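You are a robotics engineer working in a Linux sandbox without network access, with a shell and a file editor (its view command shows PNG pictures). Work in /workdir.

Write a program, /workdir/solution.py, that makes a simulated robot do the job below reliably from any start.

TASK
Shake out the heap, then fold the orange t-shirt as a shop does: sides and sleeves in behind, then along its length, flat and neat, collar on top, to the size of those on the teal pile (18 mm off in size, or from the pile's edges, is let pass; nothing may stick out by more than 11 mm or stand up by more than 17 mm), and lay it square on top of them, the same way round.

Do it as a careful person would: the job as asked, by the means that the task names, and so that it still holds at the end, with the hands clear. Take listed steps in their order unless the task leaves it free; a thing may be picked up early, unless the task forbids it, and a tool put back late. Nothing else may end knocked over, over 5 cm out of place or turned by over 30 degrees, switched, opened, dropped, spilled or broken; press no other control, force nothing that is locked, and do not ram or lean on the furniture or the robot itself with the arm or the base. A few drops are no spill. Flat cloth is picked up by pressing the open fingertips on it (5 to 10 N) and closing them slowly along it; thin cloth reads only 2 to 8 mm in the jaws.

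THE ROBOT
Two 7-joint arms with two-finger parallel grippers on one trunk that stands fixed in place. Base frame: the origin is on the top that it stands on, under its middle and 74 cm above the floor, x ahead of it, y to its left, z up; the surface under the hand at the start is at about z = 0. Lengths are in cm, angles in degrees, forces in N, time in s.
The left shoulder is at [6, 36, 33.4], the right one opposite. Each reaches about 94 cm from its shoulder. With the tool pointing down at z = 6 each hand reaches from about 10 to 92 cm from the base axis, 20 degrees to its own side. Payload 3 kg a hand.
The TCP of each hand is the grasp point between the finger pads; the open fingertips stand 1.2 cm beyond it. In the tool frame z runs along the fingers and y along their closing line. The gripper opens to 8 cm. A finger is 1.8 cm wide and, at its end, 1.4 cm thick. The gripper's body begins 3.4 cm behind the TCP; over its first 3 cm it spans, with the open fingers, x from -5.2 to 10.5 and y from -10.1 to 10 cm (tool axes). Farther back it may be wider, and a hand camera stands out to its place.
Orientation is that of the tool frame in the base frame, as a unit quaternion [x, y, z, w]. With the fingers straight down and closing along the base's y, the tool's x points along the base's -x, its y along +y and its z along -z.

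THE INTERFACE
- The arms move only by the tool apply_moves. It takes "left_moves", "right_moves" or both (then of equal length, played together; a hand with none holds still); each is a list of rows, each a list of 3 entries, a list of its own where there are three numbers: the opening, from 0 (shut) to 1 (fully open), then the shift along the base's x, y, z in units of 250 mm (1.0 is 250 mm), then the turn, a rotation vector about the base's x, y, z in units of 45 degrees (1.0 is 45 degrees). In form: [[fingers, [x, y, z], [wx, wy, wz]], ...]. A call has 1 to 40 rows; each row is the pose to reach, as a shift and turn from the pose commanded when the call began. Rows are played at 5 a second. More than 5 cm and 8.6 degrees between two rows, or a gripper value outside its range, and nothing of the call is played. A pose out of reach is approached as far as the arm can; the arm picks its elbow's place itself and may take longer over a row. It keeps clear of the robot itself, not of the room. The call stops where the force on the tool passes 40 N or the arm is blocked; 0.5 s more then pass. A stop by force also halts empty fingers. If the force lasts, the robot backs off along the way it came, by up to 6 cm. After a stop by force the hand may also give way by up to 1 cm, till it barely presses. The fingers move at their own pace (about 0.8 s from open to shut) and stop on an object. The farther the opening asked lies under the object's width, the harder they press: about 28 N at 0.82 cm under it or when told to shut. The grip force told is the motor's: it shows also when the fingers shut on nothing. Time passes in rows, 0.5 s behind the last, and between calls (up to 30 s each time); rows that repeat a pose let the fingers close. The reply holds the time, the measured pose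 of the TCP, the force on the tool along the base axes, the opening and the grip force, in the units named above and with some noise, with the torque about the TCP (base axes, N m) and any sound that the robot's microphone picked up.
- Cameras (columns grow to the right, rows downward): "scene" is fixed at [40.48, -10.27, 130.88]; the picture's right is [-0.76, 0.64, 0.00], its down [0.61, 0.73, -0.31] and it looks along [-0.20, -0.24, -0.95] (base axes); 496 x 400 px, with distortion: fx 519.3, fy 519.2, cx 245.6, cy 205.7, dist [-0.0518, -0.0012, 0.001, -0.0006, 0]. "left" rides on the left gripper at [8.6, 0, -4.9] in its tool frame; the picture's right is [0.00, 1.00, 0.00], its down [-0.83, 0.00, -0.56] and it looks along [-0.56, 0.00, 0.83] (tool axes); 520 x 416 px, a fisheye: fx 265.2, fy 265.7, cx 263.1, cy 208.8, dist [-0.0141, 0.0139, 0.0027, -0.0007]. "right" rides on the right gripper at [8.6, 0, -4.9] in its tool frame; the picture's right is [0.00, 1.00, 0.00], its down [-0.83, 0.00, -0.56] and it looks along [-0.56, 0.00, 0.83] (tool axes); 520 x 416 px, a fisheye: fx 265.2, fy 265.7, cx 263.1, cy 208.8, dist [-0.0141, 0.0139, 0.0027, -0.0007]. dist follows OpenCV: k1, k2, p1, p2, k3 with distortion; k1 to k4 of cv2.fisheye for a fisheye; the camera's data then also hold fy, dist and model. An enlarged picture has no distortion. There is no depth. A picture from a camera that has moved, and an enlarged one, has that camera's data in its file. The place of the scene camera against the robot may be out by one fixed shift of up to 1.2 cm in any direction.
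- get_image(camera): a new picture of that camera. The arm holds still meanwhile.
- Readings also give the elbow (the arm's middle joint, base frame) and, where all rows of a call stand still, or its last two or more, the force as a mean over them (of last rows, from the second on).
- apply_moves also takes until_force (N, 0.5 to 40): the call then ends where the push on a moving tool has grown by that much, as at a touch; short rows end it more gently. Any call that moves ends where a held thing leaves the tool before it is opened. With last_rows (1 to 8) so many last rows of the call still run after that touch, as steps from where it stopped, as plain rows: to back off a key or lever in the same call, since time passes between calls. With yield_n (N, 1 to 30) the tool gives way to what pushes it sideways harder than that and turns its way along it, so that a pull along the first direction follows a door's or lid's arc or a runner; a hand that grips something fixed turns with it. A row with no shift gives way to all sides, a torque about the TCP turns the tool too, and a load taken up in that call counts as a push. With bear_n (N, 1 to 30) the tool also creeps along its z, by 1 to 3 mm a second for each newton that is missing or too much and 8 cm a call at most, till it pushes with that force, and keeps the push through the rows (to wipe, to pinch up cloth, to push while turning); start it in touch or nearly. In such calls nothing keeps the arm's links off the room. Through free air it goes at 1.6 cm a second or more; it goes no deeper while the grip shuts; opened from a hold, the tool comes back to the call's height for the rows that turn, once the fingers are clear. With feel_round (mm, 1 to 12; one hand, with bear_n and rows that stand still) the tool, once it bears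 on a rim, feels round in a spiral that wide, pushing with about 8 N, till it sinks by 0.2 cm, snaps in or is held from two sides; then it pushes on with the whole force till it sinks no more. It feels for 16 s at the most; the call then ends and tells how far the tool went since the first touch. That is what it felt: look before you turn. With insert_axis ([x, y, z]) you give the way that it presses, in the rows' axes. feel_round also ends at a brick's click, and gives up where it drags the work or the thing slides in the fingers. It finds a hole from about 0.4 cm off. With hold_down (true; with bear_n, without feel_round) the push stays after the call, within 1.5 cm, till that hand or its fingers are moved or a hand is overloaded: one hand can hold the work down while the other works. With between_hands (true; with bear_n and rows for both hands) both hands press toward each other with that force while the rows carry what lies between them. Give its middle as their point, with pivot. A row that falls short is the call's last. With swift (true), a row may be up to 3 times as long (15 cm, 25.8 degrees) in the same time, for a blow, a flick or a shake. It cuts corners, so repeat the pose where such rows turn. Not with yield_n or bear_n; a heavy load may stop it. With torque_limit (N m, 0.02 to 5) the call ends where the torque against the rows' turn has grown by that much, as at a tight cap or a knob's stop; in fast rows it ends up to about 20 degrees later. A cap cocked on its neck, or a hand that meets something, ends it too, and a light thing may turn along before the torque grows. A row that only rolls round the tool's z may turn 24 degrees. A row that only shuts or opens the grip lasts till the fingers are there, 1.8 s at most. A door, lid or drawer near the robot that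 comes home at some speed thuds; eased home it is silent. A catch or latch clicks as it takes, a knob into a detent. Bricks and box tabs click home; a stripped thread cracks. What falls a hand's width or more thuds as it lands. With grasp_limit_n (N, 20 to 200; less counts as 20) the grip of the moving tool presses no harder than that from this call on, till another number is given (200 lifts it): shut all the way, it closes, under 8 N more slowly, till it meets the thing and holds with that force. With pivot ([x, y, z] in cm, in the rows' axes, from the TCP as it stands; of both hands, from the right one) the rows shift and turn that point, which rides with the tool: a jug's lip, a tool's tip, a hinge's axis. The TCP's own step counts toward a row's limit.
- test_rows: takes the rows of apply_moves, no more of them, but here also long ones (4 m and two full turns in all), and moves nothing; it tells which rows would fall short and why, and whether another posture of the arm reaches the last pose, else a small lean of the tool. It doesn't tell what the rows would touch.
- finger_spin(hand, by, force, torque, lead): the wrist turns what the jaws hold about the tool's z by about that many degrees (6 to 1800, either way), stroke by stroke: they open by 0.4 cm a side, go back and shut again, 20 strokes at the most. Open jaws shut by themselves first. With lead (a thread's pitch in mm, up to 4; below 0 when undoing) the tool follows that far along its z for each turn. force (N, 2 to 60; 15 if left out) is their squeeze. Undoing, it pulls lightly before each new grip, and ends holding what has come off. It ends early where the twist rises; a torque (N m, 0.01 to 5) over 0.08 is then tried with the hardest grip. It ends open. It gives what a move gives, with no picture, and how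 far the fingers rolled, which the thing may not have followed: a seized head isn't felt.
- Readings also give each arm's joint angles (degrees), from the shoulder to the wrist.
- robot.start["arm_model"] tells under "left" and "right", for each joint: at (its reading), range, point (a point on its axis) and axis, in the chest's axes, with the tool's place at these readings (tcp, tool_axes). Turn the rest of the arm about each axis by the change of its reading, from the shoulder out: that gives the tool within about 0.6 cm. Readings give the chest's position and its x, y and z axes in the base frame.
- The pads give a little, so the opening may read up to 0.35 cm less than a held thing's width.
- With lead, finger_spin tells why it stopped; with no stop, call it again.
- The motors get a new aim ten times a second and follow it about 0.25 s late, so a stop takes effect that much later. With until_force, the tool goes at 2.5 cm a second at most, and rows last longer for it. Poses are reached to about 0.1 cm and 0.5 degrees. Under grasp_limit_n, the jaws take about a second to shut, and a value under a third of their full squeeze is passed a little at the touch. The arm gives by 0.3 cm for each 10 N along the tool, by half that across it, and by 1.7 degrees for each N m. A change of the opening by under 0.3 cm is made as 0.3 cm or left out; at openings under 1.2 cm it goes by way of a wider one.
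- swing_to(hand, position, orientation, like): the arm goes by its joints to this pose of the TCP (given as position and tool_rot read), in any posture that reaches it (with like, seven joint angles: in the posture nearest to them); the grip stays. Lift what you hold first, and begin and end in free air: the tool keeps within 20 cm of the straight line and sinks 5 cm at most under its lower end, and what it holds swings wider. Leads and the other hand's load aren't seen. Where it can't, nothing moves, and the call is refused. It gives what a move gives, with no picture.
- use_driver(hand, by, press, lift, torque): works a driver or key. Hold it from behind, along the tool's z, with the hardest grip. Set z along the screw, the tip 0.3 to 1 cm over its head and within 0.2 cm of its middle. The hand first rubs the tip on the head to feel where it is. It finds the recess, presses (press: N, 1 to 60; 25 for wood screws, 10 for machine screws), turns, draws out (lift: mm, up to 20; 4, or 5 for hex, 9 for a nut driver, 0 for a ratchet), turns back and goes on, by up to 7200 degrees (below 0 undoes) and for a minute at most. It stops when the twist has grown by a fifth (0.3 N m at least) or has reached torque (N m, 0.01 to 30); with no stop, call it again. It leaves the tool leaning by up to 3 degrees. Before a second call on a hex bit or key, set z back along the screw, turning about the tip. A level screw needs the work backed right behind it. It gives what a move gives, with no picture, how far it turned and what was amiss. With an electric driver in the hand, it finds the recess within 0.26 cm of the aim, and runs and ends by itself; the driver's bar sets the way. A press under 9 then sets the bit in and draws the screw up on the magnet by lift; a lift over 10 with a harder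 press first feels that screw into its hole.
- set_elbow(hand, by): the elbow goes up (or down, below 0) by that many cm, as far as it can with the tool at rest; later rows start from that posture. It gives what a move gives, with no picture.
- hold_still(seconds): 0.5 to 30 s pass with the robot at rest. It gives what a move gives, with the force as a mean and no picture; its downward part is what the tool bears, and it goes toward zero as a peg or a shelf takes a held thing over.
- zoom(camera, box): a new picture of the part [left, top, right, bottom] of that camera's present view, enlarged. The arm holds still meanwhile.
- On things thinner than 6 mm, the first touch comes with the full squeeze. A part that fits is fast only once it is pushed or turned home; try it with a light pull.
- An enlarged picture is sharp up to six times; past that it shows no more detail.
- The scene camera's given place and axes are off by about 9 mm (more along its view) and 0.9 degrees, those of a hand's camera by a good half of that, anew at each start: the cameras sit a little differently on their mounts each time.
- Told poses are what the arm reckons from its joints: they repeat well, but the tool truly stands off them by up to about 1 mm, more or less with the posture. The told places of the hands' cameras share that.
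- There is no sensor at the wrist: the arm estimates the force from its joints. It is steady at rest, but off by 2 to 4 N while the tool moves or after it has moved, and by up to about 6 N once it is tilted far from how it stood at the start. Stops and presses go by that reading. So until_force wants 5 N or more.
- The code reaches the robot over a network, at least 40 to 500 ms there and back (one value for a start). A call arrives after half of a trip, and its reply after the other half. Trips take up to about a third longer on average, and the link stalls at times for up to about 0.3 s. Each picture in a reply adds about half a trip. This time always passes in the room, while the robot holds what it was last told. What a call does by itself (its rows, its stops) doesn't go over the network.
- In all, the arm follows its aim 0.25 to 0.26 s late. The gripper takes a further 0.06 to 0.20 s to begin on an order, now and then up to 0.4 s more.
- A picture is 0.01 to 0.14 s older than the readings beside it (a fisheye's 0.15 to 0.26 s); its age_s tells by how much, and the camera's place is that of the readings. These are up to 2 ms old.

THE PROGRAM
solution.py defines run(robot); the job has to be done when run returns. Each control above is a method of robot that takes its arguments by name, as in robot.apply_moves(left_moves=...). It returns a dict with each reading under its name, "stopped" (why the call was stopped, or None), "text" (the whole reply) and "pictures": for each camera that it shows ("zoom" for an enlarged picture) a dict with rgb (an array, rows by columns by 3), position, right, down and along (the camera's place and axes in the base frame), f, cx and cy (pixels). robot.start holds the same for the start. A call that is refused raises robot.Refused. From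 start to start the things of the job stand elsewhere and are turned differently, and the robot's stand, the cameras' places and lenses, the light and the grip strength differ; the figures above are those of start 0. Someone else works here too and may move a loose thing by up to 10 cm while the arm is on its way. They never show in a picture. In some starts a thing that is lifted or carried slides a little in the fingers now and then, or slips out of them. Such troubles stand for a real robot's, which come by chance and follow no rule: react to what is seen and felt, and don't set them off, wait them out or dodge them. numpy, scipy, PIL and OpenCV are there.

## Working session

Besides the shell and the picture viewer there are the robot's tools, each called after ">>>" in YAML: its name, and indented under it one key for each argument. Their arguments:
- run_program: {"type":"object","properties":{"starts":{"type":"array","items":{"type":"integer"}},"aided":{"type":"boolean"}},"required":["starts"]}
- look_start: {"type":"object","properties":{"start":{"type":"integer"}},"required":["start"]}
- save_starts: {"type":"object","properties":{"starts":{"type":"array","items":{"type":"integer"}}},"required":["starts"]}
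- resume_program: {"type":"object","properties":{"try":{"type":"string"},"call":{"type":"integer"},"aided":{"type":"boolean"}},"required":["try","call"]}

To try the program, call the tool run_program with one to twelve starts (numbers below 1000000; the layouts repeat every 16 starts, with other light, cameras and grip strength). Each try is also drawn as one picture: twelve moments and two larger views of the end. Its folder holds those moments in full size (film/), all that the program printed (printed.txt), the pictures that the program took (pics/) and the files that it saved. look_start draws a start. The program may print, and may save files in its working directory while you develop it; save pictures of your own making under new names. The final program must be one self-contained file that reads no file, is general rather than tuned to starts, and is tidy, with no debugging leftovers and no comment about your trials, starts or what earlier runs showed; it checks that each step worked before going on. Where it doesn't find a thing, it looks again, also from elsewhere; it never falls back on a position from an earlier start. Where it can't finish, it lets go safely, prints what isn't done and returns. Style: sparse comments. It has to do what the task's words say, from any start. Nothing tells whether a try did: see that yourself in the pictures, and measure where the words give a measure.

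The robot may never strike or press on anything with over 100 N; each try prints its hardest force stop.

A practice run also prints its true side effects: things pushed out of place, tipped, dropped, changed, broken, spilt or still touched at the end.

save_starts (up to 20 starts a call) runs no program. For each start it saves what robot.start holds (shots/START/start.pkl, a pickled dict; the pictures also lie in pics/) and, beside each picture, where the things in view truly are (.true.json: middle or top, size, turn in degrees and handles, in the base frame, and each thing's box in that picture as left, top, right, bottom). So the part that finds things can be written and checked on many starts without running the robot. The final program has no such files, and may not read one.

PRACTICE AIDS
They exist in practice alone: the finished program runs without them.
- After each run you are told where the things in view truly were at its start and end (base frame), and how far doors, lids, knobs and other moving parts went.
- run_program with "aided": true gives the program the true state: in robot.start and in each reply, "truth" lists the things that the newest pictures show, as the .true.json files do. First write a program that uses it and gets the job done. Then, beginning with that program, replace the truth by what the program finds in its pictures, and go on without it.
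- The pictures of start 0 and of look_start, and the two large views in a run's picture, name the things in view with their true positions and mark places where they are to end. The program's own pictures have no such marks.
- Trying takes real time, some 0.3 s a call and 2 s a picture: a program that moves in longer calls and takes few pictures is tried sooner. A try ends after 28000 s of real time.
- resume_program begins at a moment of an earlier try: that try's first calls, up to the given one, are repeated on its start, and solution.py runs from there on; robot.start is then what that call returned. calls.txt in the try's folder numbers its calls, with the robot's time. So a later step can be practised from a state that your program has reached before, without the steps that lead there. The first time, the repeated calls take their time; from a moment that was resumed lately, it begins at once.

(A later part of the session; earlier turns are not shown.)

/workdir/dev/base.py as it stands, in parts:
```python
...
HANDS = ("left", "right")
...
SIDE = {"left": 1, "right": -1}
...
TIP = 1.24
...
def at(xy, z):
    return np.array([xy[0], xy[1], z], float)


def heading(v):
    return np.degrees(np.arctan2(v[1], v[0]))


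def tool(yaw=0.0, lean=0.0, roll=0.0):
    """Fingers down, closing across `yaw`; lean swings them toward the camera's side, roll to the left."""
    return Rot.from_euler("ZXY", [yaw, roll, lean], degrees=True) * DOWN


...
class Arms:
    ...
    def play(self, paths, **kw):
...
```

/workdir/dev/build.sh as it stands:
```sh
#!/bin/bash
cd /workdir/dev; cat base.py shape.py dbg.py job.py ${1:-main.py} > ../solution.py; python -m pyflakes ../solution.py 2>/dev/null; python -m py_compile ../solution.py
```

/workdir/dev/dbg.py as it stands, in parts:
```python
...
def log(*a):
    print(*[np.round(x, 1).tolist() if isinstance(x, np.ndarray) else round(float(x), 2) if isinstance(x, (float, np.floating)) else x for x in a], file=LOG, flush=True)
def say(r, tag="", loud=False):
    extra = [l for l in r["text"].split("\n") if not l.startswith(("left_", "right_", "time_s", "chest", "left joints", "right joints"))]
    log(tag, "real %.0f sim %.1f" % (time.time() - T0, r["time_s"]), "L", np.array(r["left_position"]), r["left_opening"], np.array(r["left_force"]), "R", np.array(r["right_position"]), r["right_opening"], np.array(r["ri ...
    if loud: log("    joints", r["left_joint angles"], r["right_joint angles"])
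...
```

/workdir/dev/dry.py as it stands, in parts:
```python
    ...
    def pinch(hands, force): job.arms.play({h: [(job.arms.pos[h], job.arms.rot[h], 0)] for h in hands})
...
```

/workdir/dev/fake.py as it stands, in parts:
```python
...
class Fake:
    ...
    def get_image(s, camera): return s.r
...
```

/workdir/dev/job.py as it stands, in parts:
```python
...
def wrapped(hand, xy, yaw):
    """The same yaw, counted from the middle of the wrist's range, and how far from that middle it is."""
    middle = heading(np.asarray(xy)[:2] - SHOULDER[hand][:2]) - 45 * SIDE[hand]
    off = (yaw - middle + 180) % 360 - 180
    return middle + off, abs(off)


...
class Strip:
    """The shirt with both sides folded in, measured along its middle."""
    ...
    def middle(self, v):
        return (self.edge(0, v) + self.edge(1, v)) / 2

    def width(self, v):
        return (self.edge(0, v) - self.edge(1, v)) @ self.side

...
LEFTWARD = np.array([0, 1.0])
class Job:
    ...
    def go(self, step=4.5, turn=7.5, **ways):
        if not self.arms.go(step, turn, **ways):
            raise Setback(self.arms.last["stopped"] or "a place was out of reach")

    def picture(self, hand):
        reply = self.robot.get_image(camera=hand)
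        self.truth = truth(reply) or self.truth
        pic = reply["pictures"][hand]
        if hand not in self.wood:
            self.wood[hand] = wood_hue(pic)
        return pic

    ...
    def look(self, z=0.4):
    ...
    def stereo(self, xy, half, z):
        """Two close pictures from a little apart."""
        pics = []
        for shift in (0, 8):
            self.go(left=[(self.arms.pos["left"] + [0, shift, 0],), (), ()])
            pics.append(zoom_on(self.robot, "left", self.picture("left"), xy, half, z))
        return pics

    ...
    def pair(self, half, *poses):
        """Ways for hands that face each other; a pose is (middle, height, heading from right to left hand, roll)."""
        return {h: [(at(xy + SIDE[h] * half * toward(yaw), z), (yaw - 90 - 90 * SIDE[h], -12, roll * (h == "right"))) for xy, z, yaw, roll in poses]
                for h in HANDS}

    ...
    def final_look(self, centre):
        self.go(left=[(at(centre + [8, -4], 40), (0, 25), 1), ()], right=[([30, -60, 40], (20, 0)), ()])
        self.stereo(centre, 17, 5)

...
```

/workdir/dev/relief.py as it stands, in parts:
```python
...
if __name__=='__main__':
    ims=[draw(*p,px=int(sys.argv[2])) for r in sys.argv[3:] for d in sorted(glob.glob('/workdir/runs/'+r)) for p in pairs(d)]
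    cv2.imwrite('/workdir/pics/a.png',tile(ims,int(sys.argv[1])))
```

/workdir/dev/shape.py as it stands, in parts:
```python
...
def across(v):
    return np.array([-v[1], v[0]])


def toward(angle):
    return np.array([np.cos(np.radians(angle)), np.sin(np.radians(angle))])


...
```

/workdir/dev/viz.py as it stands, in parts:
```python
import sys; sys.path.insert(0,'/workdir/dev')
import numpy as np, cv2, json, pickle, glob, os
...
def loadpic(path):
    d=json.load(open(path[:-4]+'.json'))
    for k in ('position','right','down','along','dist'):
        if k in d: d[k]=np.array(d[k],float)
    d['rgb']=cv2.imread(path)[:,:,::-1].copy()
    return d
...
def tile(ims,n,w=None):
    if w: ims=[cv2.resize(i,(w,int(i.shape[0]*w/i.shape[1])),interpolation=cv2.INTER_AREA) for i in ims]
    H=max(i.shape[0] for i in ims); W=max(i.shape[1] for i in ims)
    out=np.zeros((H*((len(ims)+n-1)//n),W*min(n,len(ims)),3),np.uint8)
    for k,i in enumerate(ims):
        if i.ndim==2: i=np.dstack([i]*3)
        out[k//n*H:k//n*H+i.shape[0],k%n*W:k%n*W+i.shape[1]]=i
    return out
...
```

View /workdir/start0/pics/000_scene.png

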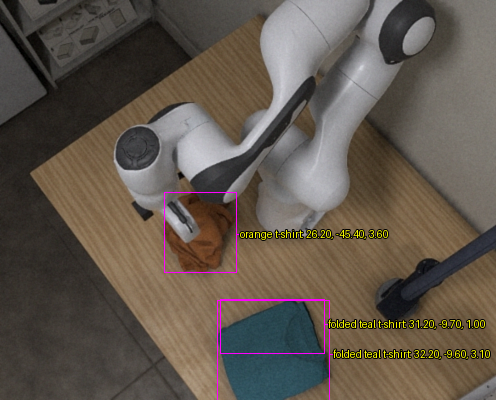

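```bash
cd /workdir; cp dev/job.py dev/job_028.py; cat > dev/res.py <<'E'


def run(robot):
    job = Job(robot)
    job.front = 52.3
    arms = job.arms
    for h in HANDS: arms.grip[h] = 0
    arms.aim["left"][0] = (arms.aim["left"][0] + 360) % 360 - 360
    log(arms.aim)
    try:
        yaw = 12.5
        down = toward(yaw + 90)
        half = 7.5
        end = np.array([36.5, 29.05]) + 1.3 * across(down) + 0.3 * down
        job.go(step=2, **job.pair(half, (end - 5 * down, 8, yaw, 0), (end - 1.5 * down, 4.6, yaw, 0), (end, 3.4, yaw, 0)))
        job.picture("left"), job.picture("right")
        p = dict(arms.pos); d = at(down, 0)
        arms.play({h: [(p[h] + d * s, arms.rot[h], g) for s, g in ((0.6, 0.15), (1.2, 0.3), (1.8, 0.4), (2.4, 0.4))] for h in HANDS})
        job.picture("left"), job.picture("right")
        job.go(step=1.2, **{h: [(p[h] + d * 5 - [0, 0, 0.3],), (p[h] + d * 8.5 - [0, 0, 0.7],), (p[h] + d * 8.5 + [0, 0, 5],)] for h in HANDS})
        say(arms.last, "stroked", True)
        job.picture("left"), job.picture("right")
        job.go(left=[(arms.pos["left"] + [5, 0, 10],)], right=[(arms.pos["right"] + [1, -14, 10],)])
        job.go(left=[([50, 40, 30], (-120, 0))], right=[([38, -10, 30], (20, 0))])
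        view = job.look(1.2)
        s = Strip(view, LEFTWARD, (3, 3))
        log("bundle", s.width(s.top + 2), s.width(s.bottom - 2), s.bottom - s.top, heading(s.down))
        job.stereo(s.middle((s.top + s.bottom) / 2), 16, 1)
    except Setback as e:
        print("setback", e)
        log("SETBACK", e)
        for h in HANDS:
            job.picture(h)
    except Exception:
        import traceback
        print("CRASH")
        log(traceback.format_exc())
E
dev/build.sh res.py
```

```text
(no output)
```

>>> resume_program:
  try: "028_start2"
  call: 95
  aided: true

```text
start 2: the program ran to its end; ended at 215 s after 9 calls; force stops 0; side effects: tee is still touched; picture: runs/029_start2/film.png
truly, at the start (base frame, cm): orange t-shirt middle [26.2, -45.4, 3.6], its own corners (two of the hem, then the upper outer ends) [[26.6, -38.1, 0.3], [28.3, -46.6, 2.0], [16.1, -47.0, 0.1], [33.9, -40.0, 0.1]], the middle of its top edge [21.4, -54.7, 0.3], 17% lying open; folded teal t-shirt middle [28.8, -6.2, 3.1], turned 95.0 degrees; folded teal t-shirt middle [27.6, -7.0, 1.0], turned 93.0 degrees
truly, at the end (base frame, cm): orange t-shirt middle [37.0, 22.5, 1.3], its own corners (two of the hem, then the upper outer ends) [[30.6, 32.6, 0.8], [40.6, 34.8, 0.9], [37.3, 25.1, 0.5], [40.6, 24.9, 1.7]], the middle of its top edge [34.1, 30.2, 2.6], 28% lying open; folded teal t-shirt middle [28.8, -6.2, 3.1], turned 95.0 degrees; folded teal t-shirt middle [27.6, -7.0, 1.0], turned 93.0 degrees
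setback a place was out of reach
```

```bash
cd /workdir; ls runs | tail -1; cat runs/029_start2/log.txt; ls runs/029_start2/pics
```

```text
029_start2
{'left': array([-1.70409484e+02, -1.19941822e+01,  1.46464869e-01]), 'right': array([  9.32056219, -11.72903905,  -0.15086921])}
   truth [[30.6, 32.5, 0.8], [40.6, 34.7, 1.1], [37.3, 25.0, 0.5], [40.6, 24.9, 1.7], [34.8, 27.4, 2.9]] open 0.28 top 4.4
   truth [[30.6, 32.5, 0.8], [40.6, 34.7, 1.1], [37.3, 25.0, 0.5], [40.6, 24.9, 1.7], [34.8, 27.3, 2.9]] open 0.28 top 4.4
   truth [[30.6, 32.6, 0.8], [40.6, 34.7, 1.1], [37.2, 25.1, 0.5], [40.6, 24.9, 1.7], [34.6, 28.5, 2.7]] open 0.28 top 4.2
   truth [[30.6, 32.6, 0.8], [40.6, 34.7, 1.1], [37.2, 25.1, 0.5], [40.6, 24.9, 1.7], [34.6, 28.5, 2.7]] open 0.28 top 4.2
SHORT real 389 sim 214.6 L [41.4, 35.6, 3.1] 3.19 [-1.0, -1.1, 0.4] R [26.8, 31.7, 3.1] 3.22 [-1.4, -3.0, 0.1] 
    joints [-53.5, 24.2, 43.9, 152.5, -37.3, 27.3, -142.3] [70.0, 50.4, 4.8, 89.8, -24.3, 36.7, 79.8]
SETBACK a place was out of reach
   truth [[30.6, 32.6, 0.8], [40.6, 34.8, 0.9], [37.3, 25.1, 0.5], [40.6, 24.9, 1.7], [34.1, 30.2, 2.6]] open 0.28 top 4.0
   truth [[30.6, 32.6, 0.8], [40.6, 34.8, 0.9], [37.3, 25.1, 0.5], [40.6, 24.9, 1.7], [34.1, 30.2, 2.6]] open 0.28 top 4.0
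124_right.json
124_right.png
126_left.json
126_left.png
127_right.json
127_right.png
130_left.json
130_left.png
131_right.json
131_right.png
133_left.json
133_left.png
134_right.json
134_right.png
```

```bash
cd /workdir; cat > dev/raw.py <<'E'
import sys; sys.path.insert(0,'/workdir/dev')
from viz import *
n=int(sys.argv[1]); w=int(sys.argv[2]); ims=[]
for a in sys.argv[3:]:
    for p in sorted(glob.glob('/workdir/runs/'+a+'.png')):
        im=cv2.imread(p); im=np.clip(im*(100/max(40,np.median(im[im>8]))),0,255).astype(np.uint8).copy()
        if 'zoom' not in p and 'scene' not in p and 'film' not in p: im=im[20:360,40:480].copy()
        im=cv2.resize(im,(w,im.shape[0]*w//im.shape[1]),interpolation=cv2.INTER_AREA)
        cv2.putText(im,p.split('runs/')[1].replace('/pics/',' ')[:-4],(5,im.shape[0]-5),0,0.45,(255,255,255),1); ims.append(im)
cv2.imwrite('/workdir/pics/a.png',tile(ims,n))
E
python dev/raw.py 3 480 '029_start2/pics/*left' '029_start2/pics/1[23][147]_right'; ls runs/029_start2/pics/*png
```

```text
runs/029_start2/pics/124_right.png
runs/029_start2/pics/126_left.png
runs/029_start2/pics/127_right.png
runs/029_start2/pics/130_left.png
runs/029_start2/pics/131_right.png
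runs/029_start2/pics/133_left.png
runs/029_start2/pics/134_right.png
```

View /workdir/pics/a.png

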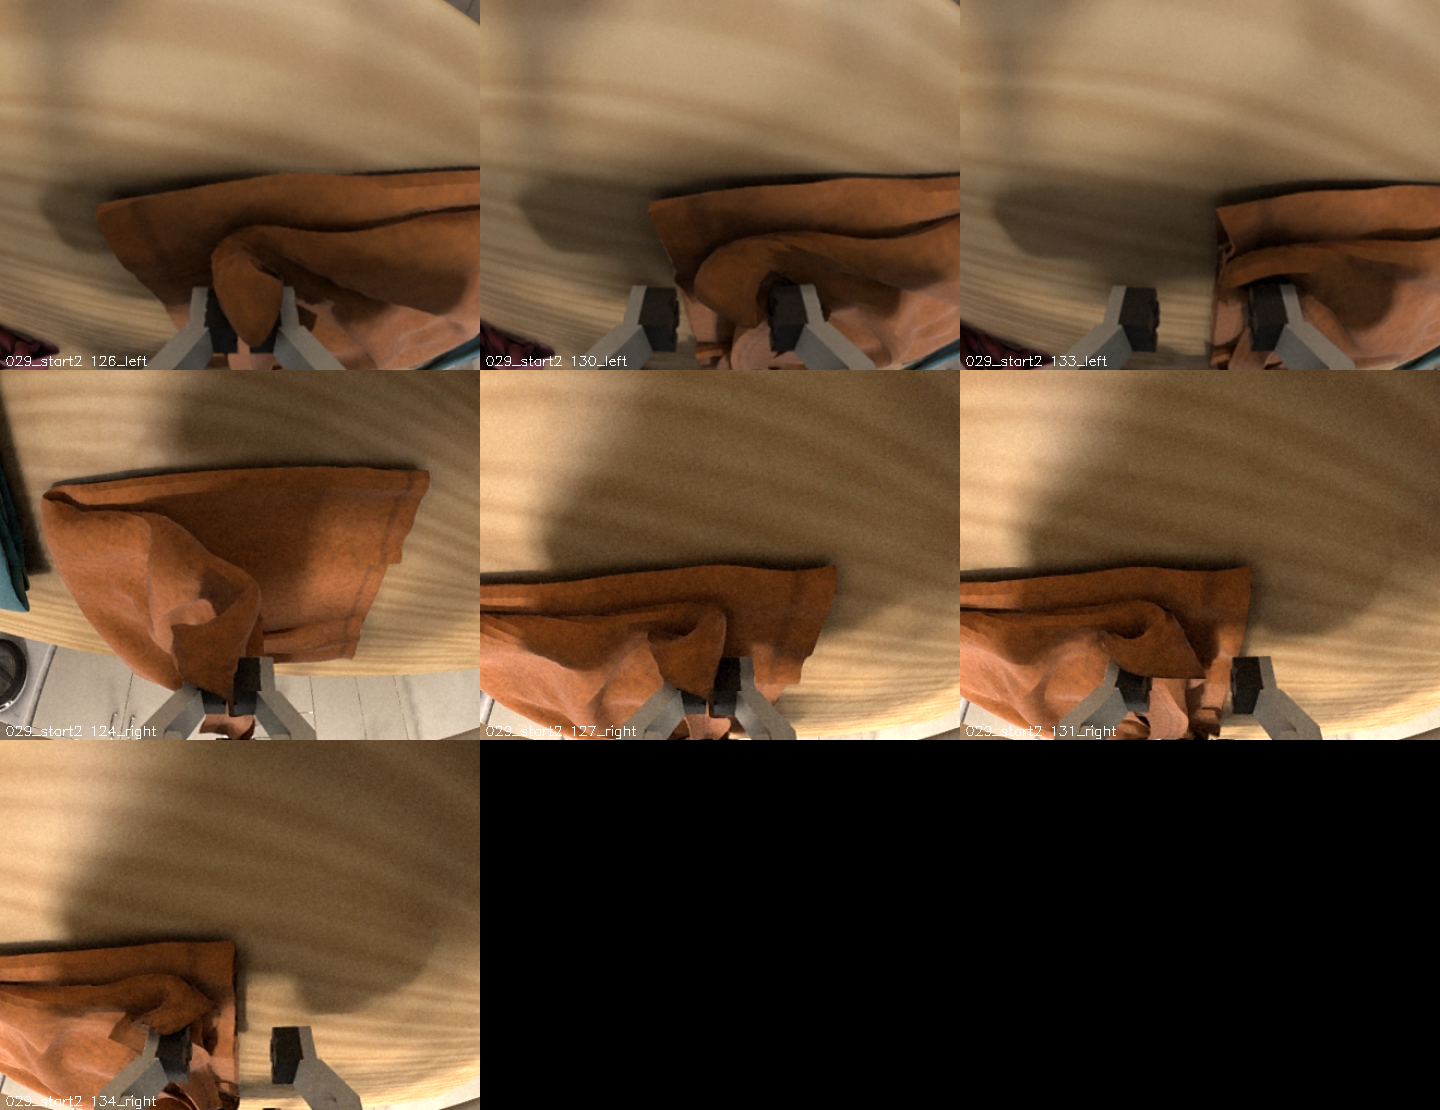

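```bash
cd /workdir; cat > dev/res.py <<'E'


def sides(half, *poses):
    """pose: middle, height, heading right->left, roll, lean"""
    return {h: [(at(xy + SIDE[h] * half * toward(yaw), z), (yaw - 90 * SIDE[h], lean * SIDE[h], -roll)) for xy, z, yaw, roll, lean in poses] for h in HANDS}


def run(robot):
    job = Job(robot)
    job.front = 52.3
    arms = job.arms
    log(arms.aim)
    try:
        yaw = 12.5
        t = toward(yaw)
        inner, outer = np.array([25.4, 24.6]) + 2.2 * t, np.array([46.2, 29.2]) - 1.4 * t
        job.go(left=[(at(outer + [6, 0], 25), (yaw - 90, 0, -10), 0.6)], right=[([34, 0, 30], (yaw + 90, 0, -10), 0.65)])
        job.go(right=[(at(inner, 12),), (at(inner, 4),), (at(inner, 2.8),)])
        job.picture("right")
        arms.pinch(["right"], 7); say(arms.last, "pinch", True)
        job.picture("right")
        job.go(right=[(arms.pos["right"] + [0, 0, 2.5], (yaw + 90, 0, -30))])
        job.go(left=[(at(outer + [3, 0], 12),), (at(outer, 4),), (at(outer, 2.8),)])
        job.picture("left")
        arms.pinch(["left"], 7); say(arms.last, "pinch", True)
        job.picture("left")
        mid, half = (inner + outer) / 2, np.linalg.norm(inner - outer) / 2 + 0.3
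        job.go(step=2, **sides(half, (mid, 5, yaw, 22, 0), (mid - 2 * across(t), 10, yaw, 22, 0), (mid - 2 * across(t), 10, yaw, 22, 0)))
        say(arms.last, "lifted", True)
        job.picture("left"), job.picture("right")
        job.go(step=2, **sides(half, (mid - 12 * across(t), 20, yaw, 22, 0), (mid - 16 * across(t), 28, yaw, 22, 0), (mid - 16 * across(t), 28, yaw, 22, 0)))
        say(arms.last, "lifted", True)
        job.picture("left"), job.picture("right"), robot.get_image(camera="scene")
    except Setback as e:
        print("setback", e)
        log("SETBACK", e)
        for h in HANDS:
            job.picture(h)
    except Exception:
        import traceback
        print("CRASH")
        log(traceback.format_exc())
E
dev/build.sh res.py
```

```text
(no output)
```

>>> resume_program:
  try: "028_start2"
  call: 103
  aided: true

```text
start 2: the program ran to its end; ended at 252 s after 17 calls; force stops 0; side effects: tee is still touched; picture: runs/030_start2/film.png
truly, at the start (base frame, cm): orange t-shirt middle [26.2, -45.4, 3.6], its own corners (two of the hem, then the upper outer ends) [[26.6, -38.1, 0.3], [28.3, -46.6, 2.0], [16.1, -47.0, 0.1], [33.9, -40.0, 0.1]], the middle of its top edge [21.4, -54.7, 0.3], 17% lying open; folded teal t-shirt middle [28.8, -6.2, 3.1], turned 95.0 degrees; folded teal t-shirt middle [27.6, -7.0, 1.0], turned 93.0 degrees
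truly, at the end (base frame, cm): orange t-shirt middle [38.6, 9.3, 19.6], its own corners (two of the hem, then the upper outer ends) [[29.8, 15.4, 21.1], [30.0, 15.2, 0.7], [44.9, 12.2, 16.1], [38.9, 12.0, 14.5]], the middle of its top edge [38.8, 17.5, 23.0], 18% lying open; folded teal t-shirt middle [28.8, -6.2, 3.1], turned 95.0 degrees; folded teal t-shirt middle [27.6, -7.0, 1.0], turned 93.0 degrees
```

```bash
cd /workdir; R=$(ls runs | tail -1); echo $R; cat runs/$R/log.txt; ls runs/$R/pics/*png; python dev/raw.py 4 400 "$R/pics/*left" "$R/pics/*right"
```

```text
030_start2
{'left': array([-0.35952205, 22.14788802,  0.04644512]), 'right': array([45.02830625, -0.14970152,  0.06196511])}
   truth [[30.8, 32.5, 0.8], [40.9, 34.8, 1.1], [37.8, 24.9, 0.4], [41.7, 24.5, 1.9], [36.2, 27.6, 2.8]] open 0.28 top 5.7
pinch real 149 sim 240.2 L [50.8, 29.0, 25.0] 4.8 [-0.3, -0.1, 0.2] R [27.7, 25.2, 2.0] 0.75 [-0.9, -0.1, 7.2] 
    joints [13.5, -4.8, -5.7, 135.4, 3.6, 58.9, -71.3] [47.9, 47.7, 24.5, 102.6, -48.4, 35.9, 2.5]
   truth [[30.5, 32.4, 0.8], [40.7, 34.9, 1.1], [37.8, 24.9, 0.4], [41.5, 24.6, 1.9], [34.8, 28.1, 3.3]] open 0.27 top 5.8
   truth [[30.6, 32.4, 0.8], [40.7, 34.9, 1.1], [37.8, 24.9, 0.5], [41.6, 24.6, 1.9], [34.6, 30.7, 3.1]] open 0.27 top 5.2
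pinch real 212 sim 246.2 L [44.6, 28.9, 2.1] 0.43 [-3.0, -1.1, 7.6] R [27.7, 25.1, 4.2] 0.72 [-0.4, -1.5, -1.2] 
    joints [12.0, 20.5, -1.1, 148.4, 12.7, 21.0, -78.4] [61.9, 41.4, 12.0, 106.5, -68.1, 35.5, 25.8]
   truth [[30.9, 32.5, 0.8], [41.2, 35.0, 1.1], [38.1, 25.0, 0.4], [42.3, 24.9, 1.6], [35.4, 31.8, 2.7]] open 0.26 top 5.5
lifted real 230 sim 248.2 L [45.5, 27.0, 9.8] 0.42 [-2.3, -0.9, 0.5] R [27.7, 22.9, 9.8] 0.72 [2.9, -0.3, -2.1] 
    joints [10.5, 11.8, -0.2, 141.1, 11.4, 47.6, -76.4] [52.8, 32.7, 19.6, 113.6, -55.1, 35.2, 11.9]
   truth [[27.7, 29.3, 3.4], [36.4, 34.4, 1.1], [39.0, 25.8, 0.5], [40.8, 24.8, 3.9], [35.8, 31.1, 5.1]] open 0.25 top 10.8
   truth [[27.7, 29.3, 3.4], [36.4, 34.4, 1.1], [39.0, 25.8, 0.5], [40.8, 24.8, 3.9], [35.8, 31.1, 5.1]] open 0.25 top 10.8
lifted real 260 sim 251.8 L [48.6, 13.3, 27.7] 0.42 [-0.8, 1.4, -0.3] R [30.7, 9.3, 27.7] 0.73 [0.3, -0.3, -1.6] 
    joints [17.0, 2.3, 6.5, 122.1, 12.8, 73.7, -59.6] [39.9, -6.9, 24.3, 138.9, -24.3, 36.2, -19.9]
   truth [[29.7, 15.4, 21.0], [29.8, 15.3, 0.7], [45.0, 12.4, 16.1], [39.3, 12.6, 14.9], [38.8, 17.5, 22.9]] open 0.18 top 28.8
   truth [[29.7, 15.4, 21.0], [29.9, 15.3, 0.7], [44.9, 12.3, 16.1], [38.9, 12.2, 14.5], [38.8, 17.5, 23.0]] open 0.18 top 28.8
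runs/030_start2/pics/135_left.png
runs/030_start2/pics/139_right.png
runs/030_start2/pics/141_right.png
runs/030_start2/pics/144_left.png
runs/030_start2/pics/147_left.png
runs/030_start2/pics/149_left.png
runs/030_start2/pics/150_right.png
runs/030_start2/pics/152_left.png
runs/030_start2/pics/153_right.png
runs/030_start2/pics/154_scene.png
```

View /workdir/pics/a.png

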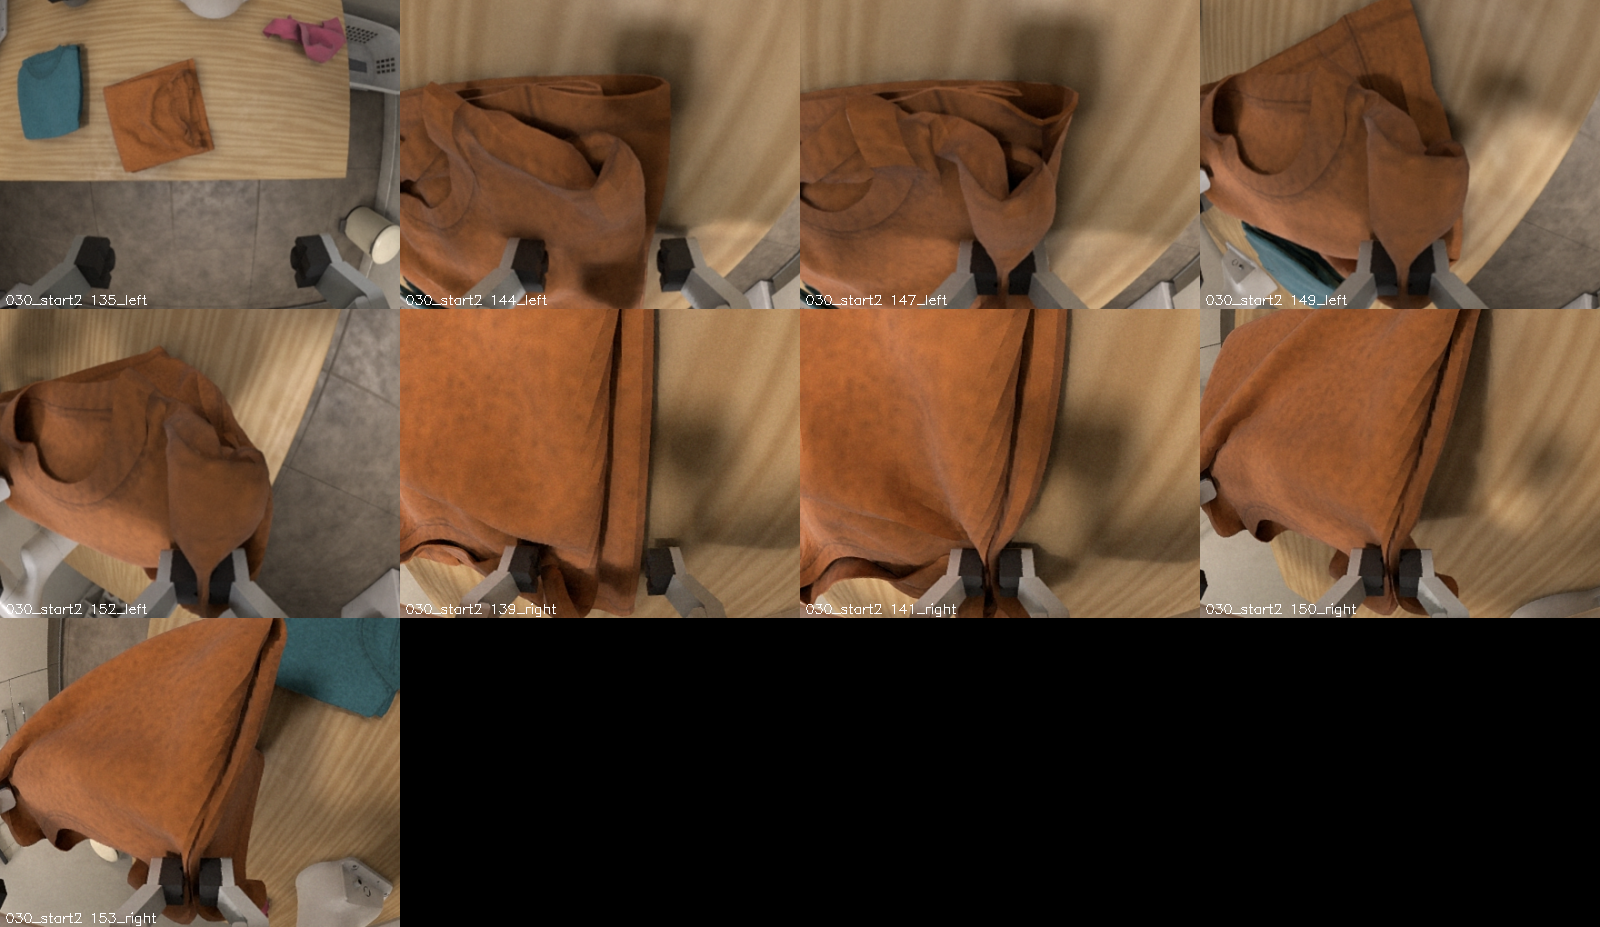

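```bash
cd /workdir; cat > dev/res.py <<'E'


def sides(half, *poses):
    """pose: middle, height, heading right->left, rolls, lean"""
    return {h: [(at(xy + SIDE[h] * half * toward(yaw), z), (yaw - 90 * SIDE[h], lean * SIDE[h], -roll[h == "right"])) for xy, z, yaw, roll, lean in poses] for h in HANDS}


def push_pinch(job, h, edge, inward, w0, r0, r1, w1=2.0, gap=0.25, pin=None):
    arms = job.arms
    yaw = heading(inward) + 90
    yaw = wrapped(h, edge, yaw)[0]
    def pose(w, r, x_inner, lift=0.0):
        s, c = np.sin(np.radians(r)), np.cos(np.radians(r))
        z = TIP * c + (w / 2 + 1.4) * s + lift
        return at(edge + inward * (x_inner - w / 2 * c - TIP * s), z), tool(yaw, 0, -r), w / 8
    G = w0 * np.cos(np.radians(r0)) - gap
    p, _, g = pose(w0, r0, G)
    job.go(**{h: [(p + [0, 0, 6], (yaw, 0, -r0), g), (p + [0, 0, 1.5],), (p - [0, 0, 0.05],), ()]})
    say(arms.last, "down")
    job.picture(h)
    rows = [pose(w, r, G, -0.05) for w, r in zip(np.linspace(w0, w1, 5)[1:], np.linspace(r0, r1, 5)[1:])]
    rows = [(a[0], a[1], b[2]) for a, b in zip(rows, rows)]
    arms.play({h: rows})
    say(arms.last, "pushed")
    job.picture(h)
    p, r, _ = rows[-1]
    arms.play({h: [(p + at(inward * 0.3, 0.05), r, 0)] * 3})
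    arms.aim[h] = np.array([yaw, 0, -r1])
    say(arms.last, "shut")
    job.go(**{h: [(arms.pos[h] + [0, 0, 2],)]})
    say(arms.last, "up")
    job.picture(h)
    return arms.last[h + "_opening"]


def run(robot):
    job = Job(robot)
    job.front = 52.3
    arms = job.arms
    log(arms.aim)
    try:
        yaw = 12.5
        t = toward(yaw)
        inner, outer = np.array([25.4, 24.6]), np.array([46.3, 29.2])
        job.go(left=[(at(outer + [6, 0], 25), (yaw - 90, 0, -10), 0.6)], right=[([34, 0, 30], (yaw + 90, 0, -10), 0.65)])
        push_pinch(job, "right", inner, t, 4.2, 11, 18)
        job.go(right=[(None, (yaw + 90, 0, -30))])
        for w0, r0, r1, w1 in ((3.8, 12, 18, 2.0), (5.2, 9, 16, 2.6), (4.4, 7, 12, 2.0)):
            if push_pinch(job, "left", outer, -t, w0, r0, r1, w1) > 0.6:
                break
            job.go(left=[(arms.pos["left"] + [0.6, 0, -1.6],), (None, None, 0.4), (arms.pos["left"] + [1.5, 0, 3],)])
        mid, half = (arms.pos["left"] + arms.pos["right"])[:2] / 2, np.linalg.norm(inner - outer) / 2 - 1.3
        job.go(step=2, **sides(half, (mid - 2 * across(t), 10, yaw, (22, 22), 0), (mid - 10 * across(t), 20, yaw, (22, 22), 0), (mid - 14 * across(t), 27, yaw, (25, 20), 6), (mid - 14 * across(t), 27, yaw, (25, 20), 6)))
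        say(arms.last, "lifted", True)
        job.picture("left"), job.picture("right")
        centre, along, last, top = np.array([28.7, -6.3]), toward(5.2), 95.2, 4.1
        over, end = centre + along * 12, centre - along * 5
        job.go(step=2.5, turn=6, **sides(half, (over, 27, last, (30, 14), 8), (over, 27, last, (30, 14), 8)))
        say(arms.last, "over", True)
        job.picture("left"), job.picture("right")
        job.go(step=1.8, **sides(half, (over, top + 19, last, (30, 14), 10), (end + along * 4, top + 8.5, last, (30, 14), 10), (end - along * 1, top + 5.5, last, (30, 14), 10), (end, top + 2.6, last, (30, 14), 6)))
        say(arms.last, "stacked", True)
        job.picture("left"), job.picture("right")
        n = at(across(along), 0)
        job.go(step=1, **{h: [(arms.pos[h] + SIDE[h] * n * 0.8, None, 0.35), (arms.pos[h] + SIDE[h] * n * 2 + [0, 0, 1],), (arms.pos[h] + SIDE[h] * n * 2 + [0, 0, 3],)] for h in HANDS})
        job.go(**{h: [(arms.pos[h] + [6, 2 * SIDE[h], 12],)] for h in HANDS})
        job.go(left=[([45, 20, 35], (-45, 0))], right=[([40, -45, 35], (90, 0))])
        job.final_look(centre)
    except Setback as e:
        print("setback", e)
        log("SETBACK", e)
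        for h in HANDS:
            job.picture(h)
    except Exception:
        import traceback
        print("CRASH")
        log(traceback.format_exc())
E
dev/build.sh res.py
```

```text
(no output)
```

>>> resume_program:
  try: "028_start2"
  call: 103
  aided: true

```text
start 2: the program ran to its end; ended at 270 s after 35 calls; force stops 0; side effects: none; picture: runs/031_start2/film.png
truly, at the start (base frame, cm): orange t-shirt middle [26.2, -45.4, 3.6], its own corners (two of the hem, then the upper outer ends) [[26.6, -38.1, 0.3], [28.3, -46.6, 2.0], [16.1, -47.0, 0.1], [33.9, -40.0, 0.1]], the middle of its top edge [21.4, -54.7, 0.3], 17% lying open; folded teal t-shirt middle [28.8, -6.2, 3.1], turned 95.0 degrees; folded teal t-shirt middle [27.6, -7.0, 1.0], turned 93.0 degrees
truly, at the end (base frame, cm): orange t-shirt middle [27.4, -5.8, 5.5], its own corners (two of the hem, then the upper outer ends) [[16.6, -11.7, 4.5], [15.9, 0.4, 5.0], [24.6, -5.1, 4.7], [25.9, -1.0, 5.9]], the middle of its top edge [16.2, -5.5, 4.6], 27% lying open; folded teal t-shirt middle [28.8, -6.2, 3.1], turned 95.0 degrees; folded teal t-shirt middle [27.6, -7.0, 1.0], turned 93.0 degrees
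```

```bash
cd /workdir; R=$(ls runs | tail -1); echo $R; cat runs/$R/log.txt | grep -v truth; tail -1 runs/$R/log.txt; python dev/raw.py 5 360 "$R/pics/*right" "$R/pics/*left"
```

```text
031_start2
{'left': array([-0.35952205, 22.14788802,  0.04644512]), 'right': array([ 4.50282658e+01, -4.38682037e-02,  1.05833342e-01])}
down real 12 sim 233.5 L [52.3, 29.2, 25.0] 4.8 [-0.3, 0.1, 0.8] R [26.8, 25.0, 1.9] 4.2 [-0.2, -1.4, -1.4] 
pushed real 25 sim 235.2 L [52.3, 29.2, 25.0] 4.8 [-0.1, 0.0, 0.7] R [27.9, 25.1, 2.0] 1.92 [-0.5, -2.7, -0.4] 
shut real 42 sim 236.9 L [52.3, 29.2, 25.0] 4.8 [-0.1, 0.4, 0.7] R [28.1, 25.2, 2.0] 0.59 [-2.1, -3.3, 2.8] 
up real 50 sim 237.7 L [52.3, 29.2, 25.0] 4.8 [-0.2, 0.2, 1.0] R [28.2, 25.2, 3.8] 0.59 [0.4, -1.4, -1.7] 
down real 90 sim 241.0 L [45.0, 29.0, 1.9] 3.8 [0.3, 0.7, 4.9] R [28.2, 25.2, 3.9] 0.59 [-1.7, -1.9, -0.1] 
pushed real 112 sim 242.5 L [44.2, 28.8, 1.9] 1.89 [-0.4, 0.1, 6.4] R [28.2, 25.2, 3.9] 0.59 [-1.6, -2.0, 0.0] 
shut real 131 sim 243.8 L [43.9, 28.6, 2.0] 0.7 [0.5, -1.4, 6.0] R [28.2, 25.2, 3.9] 0.59 [-1.7, -2.0, 0.1] 
up real 139 sim 244.6 L [43.9, 28.7, 3.8] 0.68 [-1.7, 0.4, -0.3] R [28.2, 25.2, 3.9] 0.59 [-1.5, -1.8, -0.6] 
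lifted real 188 sim 248.7 L [48.0, 15.3, 27.0] 0.68 [-3.2, -0.2, -1.0] R [29.9, 11.2, 27.0] 0.59 [2.7, -0.1, -1.5] 
    joints [16.7, 4.8, 5.9, 119.7, 9.0, 79.9, -59.5] [39.6, -5.2, 24.8, 139.5, -20.8, 29.5, -22.0]
over real 236 sim 252.5 L [39.8, 4.1, 26.9] 0.62 [0.8, -3.1, -0.6] R [41.4, -14.6, 27.0] 0.57 [-2.8, 2.5, -0.6] 
    joints [22.7, -13.8, 14.6, 147.2, 49.9, 42.2, 3.8] [52.6, -18.8, -26.6, 146.9, 9.9, 52.7, -164.9]
stacked real 292 sim 257.2 L [22.8, 2.5, 6.8] 0.62 [0.8, -5.5, 2.5] R [24.6, -16.0, 6.8] 0.57 [-2.3, 4.2, 2.0] 
    joints [39.5, 11.4, 27.5, 153.3, 106.9, 10.9, -34.9] [63.0, 1.3, -19.0, 166.0, 27.4, 32.1, -165.1]
   truth [[16.6, -11.7, 4.5], [15.9, 0.4, 5.0], [24.6, -5.1, 4.7], [25.9, -1.0, 5.9], [16.2, -5.5, 4.6]] open 0.27 top 8.8
```

View /workdir/pics/a.png

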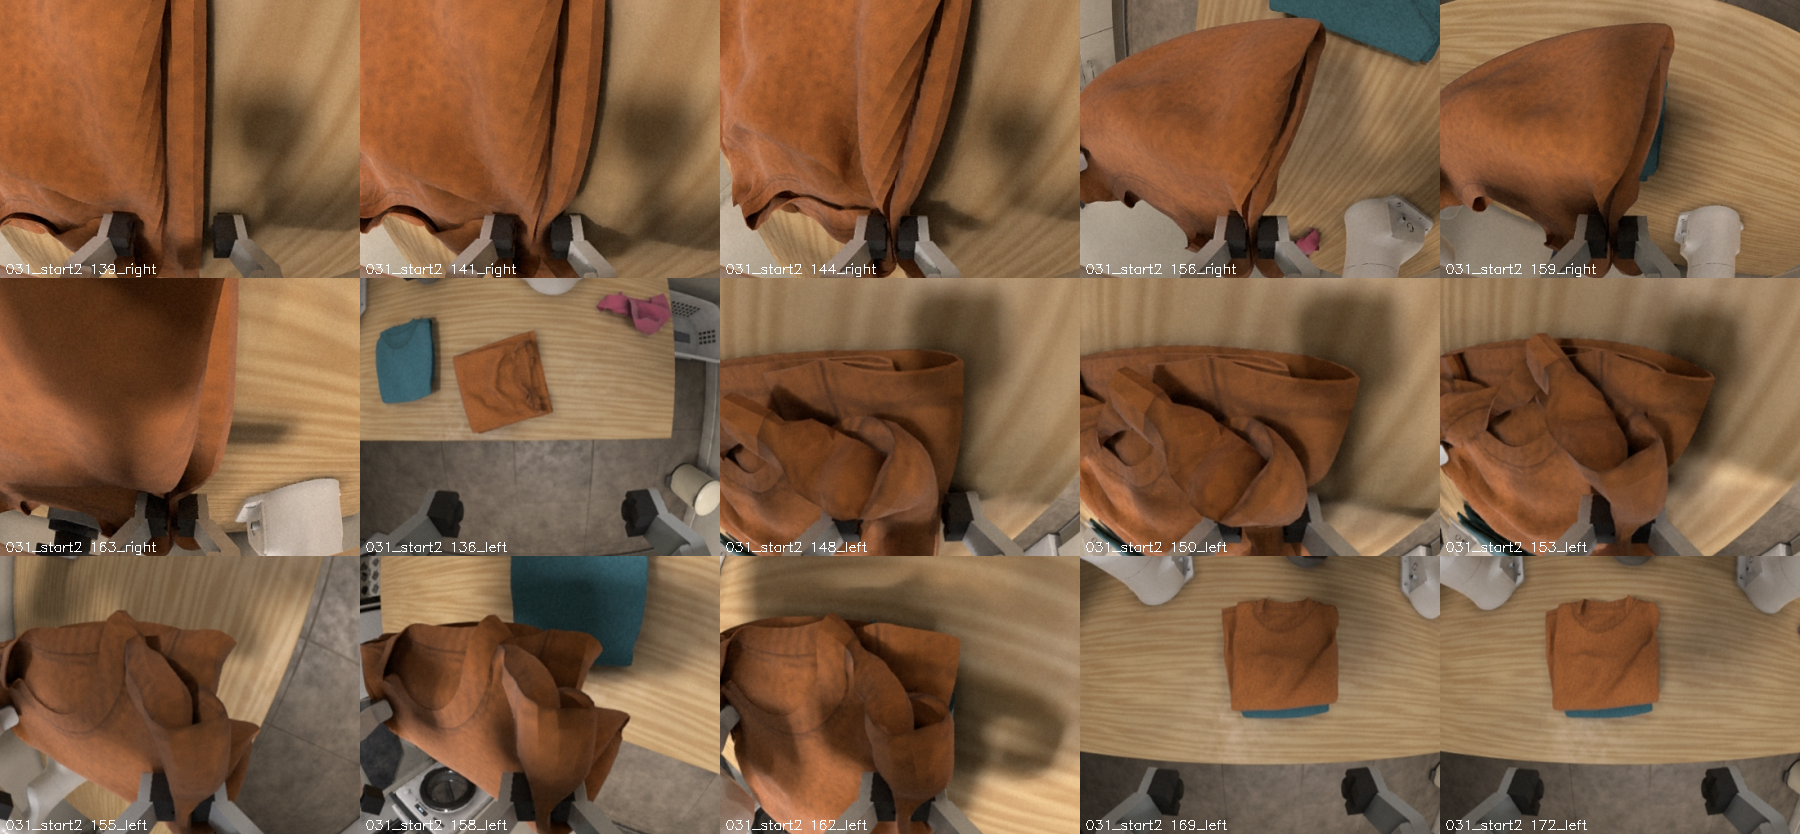

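```bash
cd /workdir; python dev/relief.py 1 600 031_start2
```

```text
(no output)
```

View /workdir/pics/a.png

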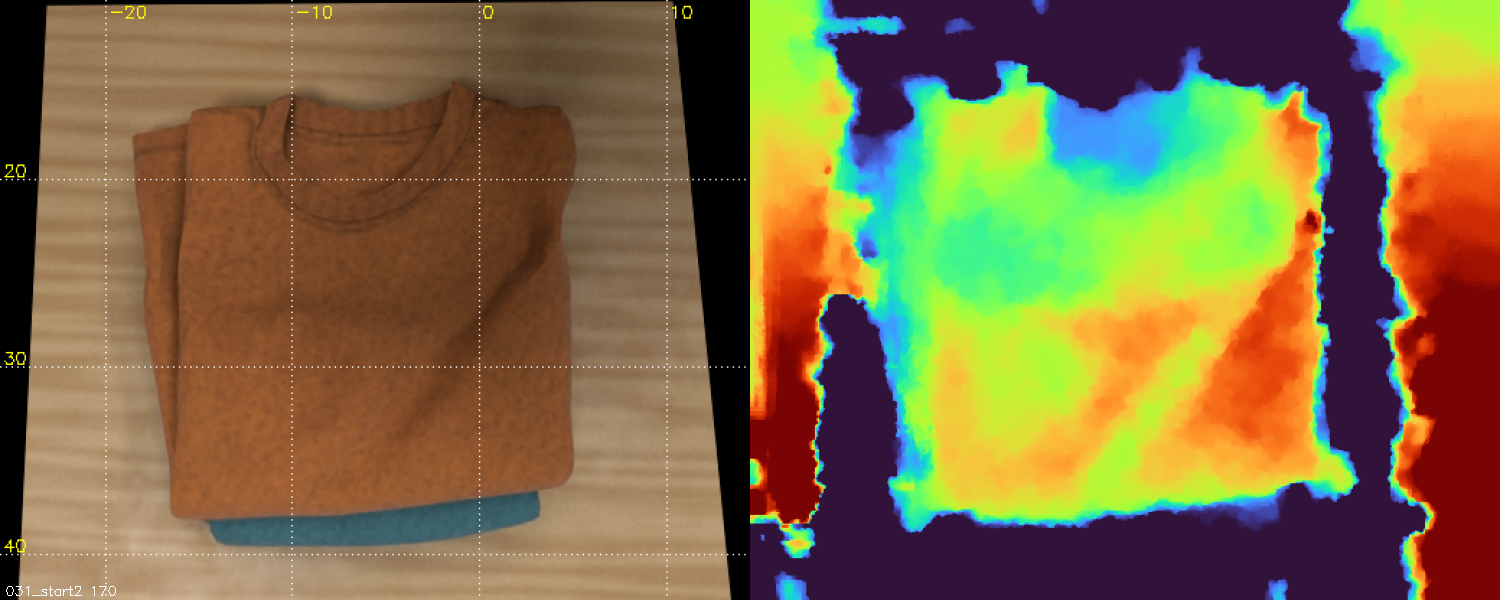

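```bash
cd /workdir; ls shots; python - <<'E'
import sys; sys.path.insert(0,'dev')
from viz import *
ims=[]
for s in sorted(os.listdir('shots'),key=int)[:16]:
    for h in ('left','right'):
        im=cv2.imread(f'shots/{s}/pics/000_{h}.png')
        ims.append(np.hstack([im[265:365,105:200],im[265:365,325:420]]))
cv2.imwrite('pics/a.png',tile(ims,8,w=228))
p=loadpic('shots/0/pics/000_left.png'); print({k:v for k,v in p.items() if k!='rgb'})
p=loadpic('shots/1/pics/000_left.png'); print({k:v for k,v in p.items() if k!='rgb'})
p=loadpic('shots/2/pics/000_right.png'); print({k:v for k,v in p.items() if k!='rgb'})
E
```

```text
0
1
10
11
12
13
14
15
2
3
4
5
6
7
8
9
{'position': array([50.65, -0.54, 33.91]), 'right': array([5.0e-04, 1.0e+00, 1.4e-03]), 'down': array([ 0.827 , -0.0011,  0.5622]), 'along': array([ 5.622e-01,  8.000e-04, -8.270e-01]), 'f': 265.2, 'cx': 263.1, 'cy': 208.8, 'fy': 265.7, 'dist': array([-0.0141,  0.0139,  0.0027, -0.0007]), 'model': 'fisheye', 'age_s': 0.195}
{'position': array([46.61, -9.04, 40.14]), 'right': array([-2.0e-04,  1.0e+00, -1.5e-03]), 'down': array([0.8269, 0.0011, 0.5624]), 'along': array([ 0.5624, -0.0011, -0.8269]), 'f': 265.2, 'cx': 263.1, 'cy': 208.8, 'fy': 265.7, 'dist': array([-0.0141,  0.0139,  0.0027, -0.0007]), 'model': 'fisheye', 'age_s': 0.176}
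{'position': array([ 26.5 , -48.89,  37.67]), 'right': array([-9.e-04,  1.e+00,  3.e-04]), 'down': array([8.258e-01, 6.000e-04, 5.638e-01]), 'along': array([ 5.638e-01,  8.000e-04, -8.258e-01]), 'f': 265.2, 'cx': 263.1, 'cy': 208.8, 'fy': 265.7, 'dist': array([-0.0141,  0.0139,  0.0027, -0.0007]), 'model': 'fisheye', 'age_s': 0.239}
```

View /workdir/pics/a.png

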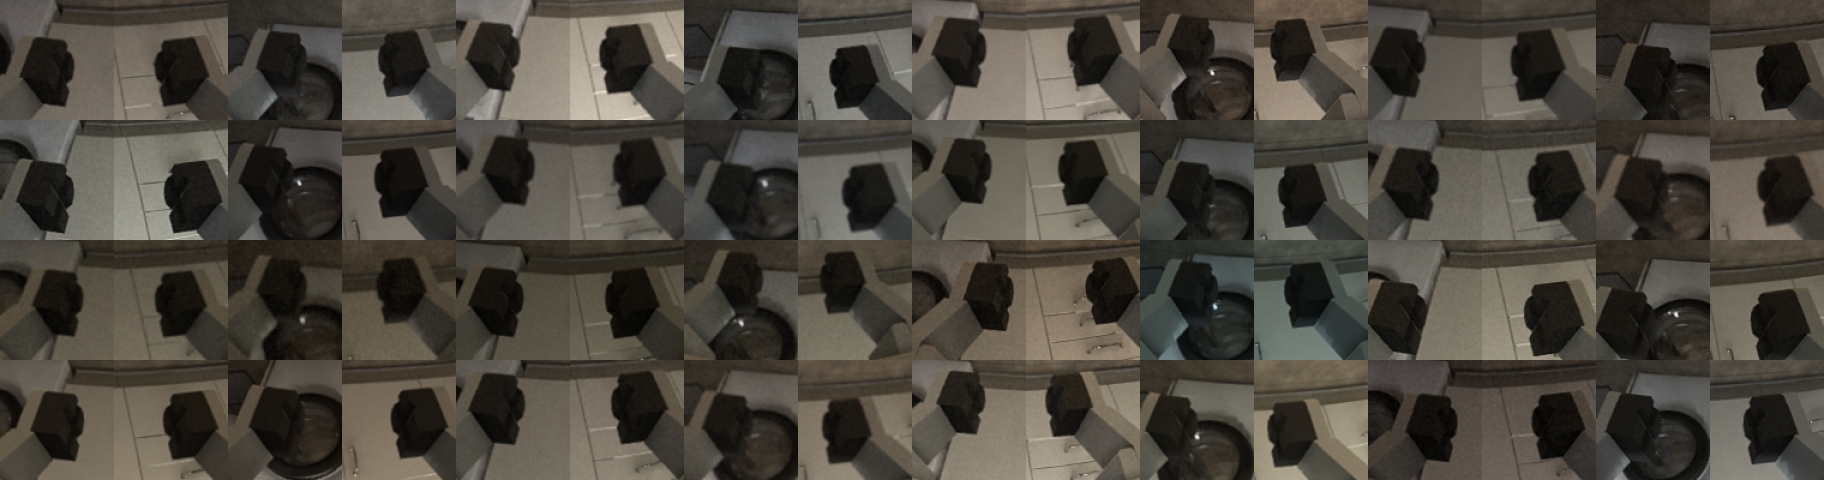

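```bash
cd /workdir; python - <<'E'
import sys; sys.path.insert(0,'dev')
from viz import *
from scipy.spatial.transform import Rotation as Rot
for s in range(0,6):
    S=pickle.load(open(f'shots/{s}/start.pkl','rb'))
    for h in ('left','right'):
        p=S['pictures'][h]; R=Rot.from_quat(S[h+'_tool_rot'])
        print(s,h,R.inv().apply(np.array(p['position'])-S[h+'_position']).round(2),R.inv().apply(p['along']).round(3),p['f'],p['cx'],p['cy'],S[h+'_opening'])
ims=[]
for d in sorted(glob.glob('runs/021_start*')):
    for f in sorted(glob.glob(d+'/pics/*_left.png')):
        p=loadpic(f)
        if 25<p['position'][2]<29 and abs(p['position'][0]-38)<2:
            im=p['rgb'][250:370,150:380,::-1]; ims.append(im); break
cv2.imwrite('pics/a.png',tile(ims,4,w=440))
E
```

```text
0 left [ 8.5   0.01 -4.94] [-0.562  0.001  0.827] 265.2 263.1 208.8 8.0
0 right [ 8.7   0.04 -4.97] [-0.562  0.001  0.827] 265.2 263.1 208.8 8.0
1 left [ 8.66  0.04 -4.96] [-0.562  0.001  0.827] 265.2 263.1 208.8 8.0
1 right [ 8.53 -0.07 -4.97] [-0.563  0.     0.826] 265.2 263.1 208.8 8.0
2 left [ 8.58 -0.06 -4.96] [-0.564  0.001  0.826] 265.2 263.1 208.8 8.0
2 right [ 8.01  0.12 -4.1 ] [-0.564  0.001  0.826] 265.2 263.1 208.8 8.0
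3 left [ 8.51 -0.03 -4.95] [-0.562 -0.001  0.827] 265.2 263.1 208.8 8.01
3 right [ 8.67  0.1  -4.99] [-0.562 -0.     0.827] 265.2 263.1 208.8 8.01
4 left [ 8.6  -0.07 -4.95] [-0.562 -0.001  0.827] 265.2 263.1 208.8 8.01
4 right [ 8.58  0.09 -4.95] [-0.561 -0.001  0.828] 265.2 263.1 208.8 8.01
5 left [ 8.69  0.04 -4.97] [-0.563 -0.     0.826] 265.2 263.1 208.8 7.99
5 right [ 8.5  -0.06 -4.99] [-0.563 -0.001  0.826] 265.2 263.1 208.8 7.99
```

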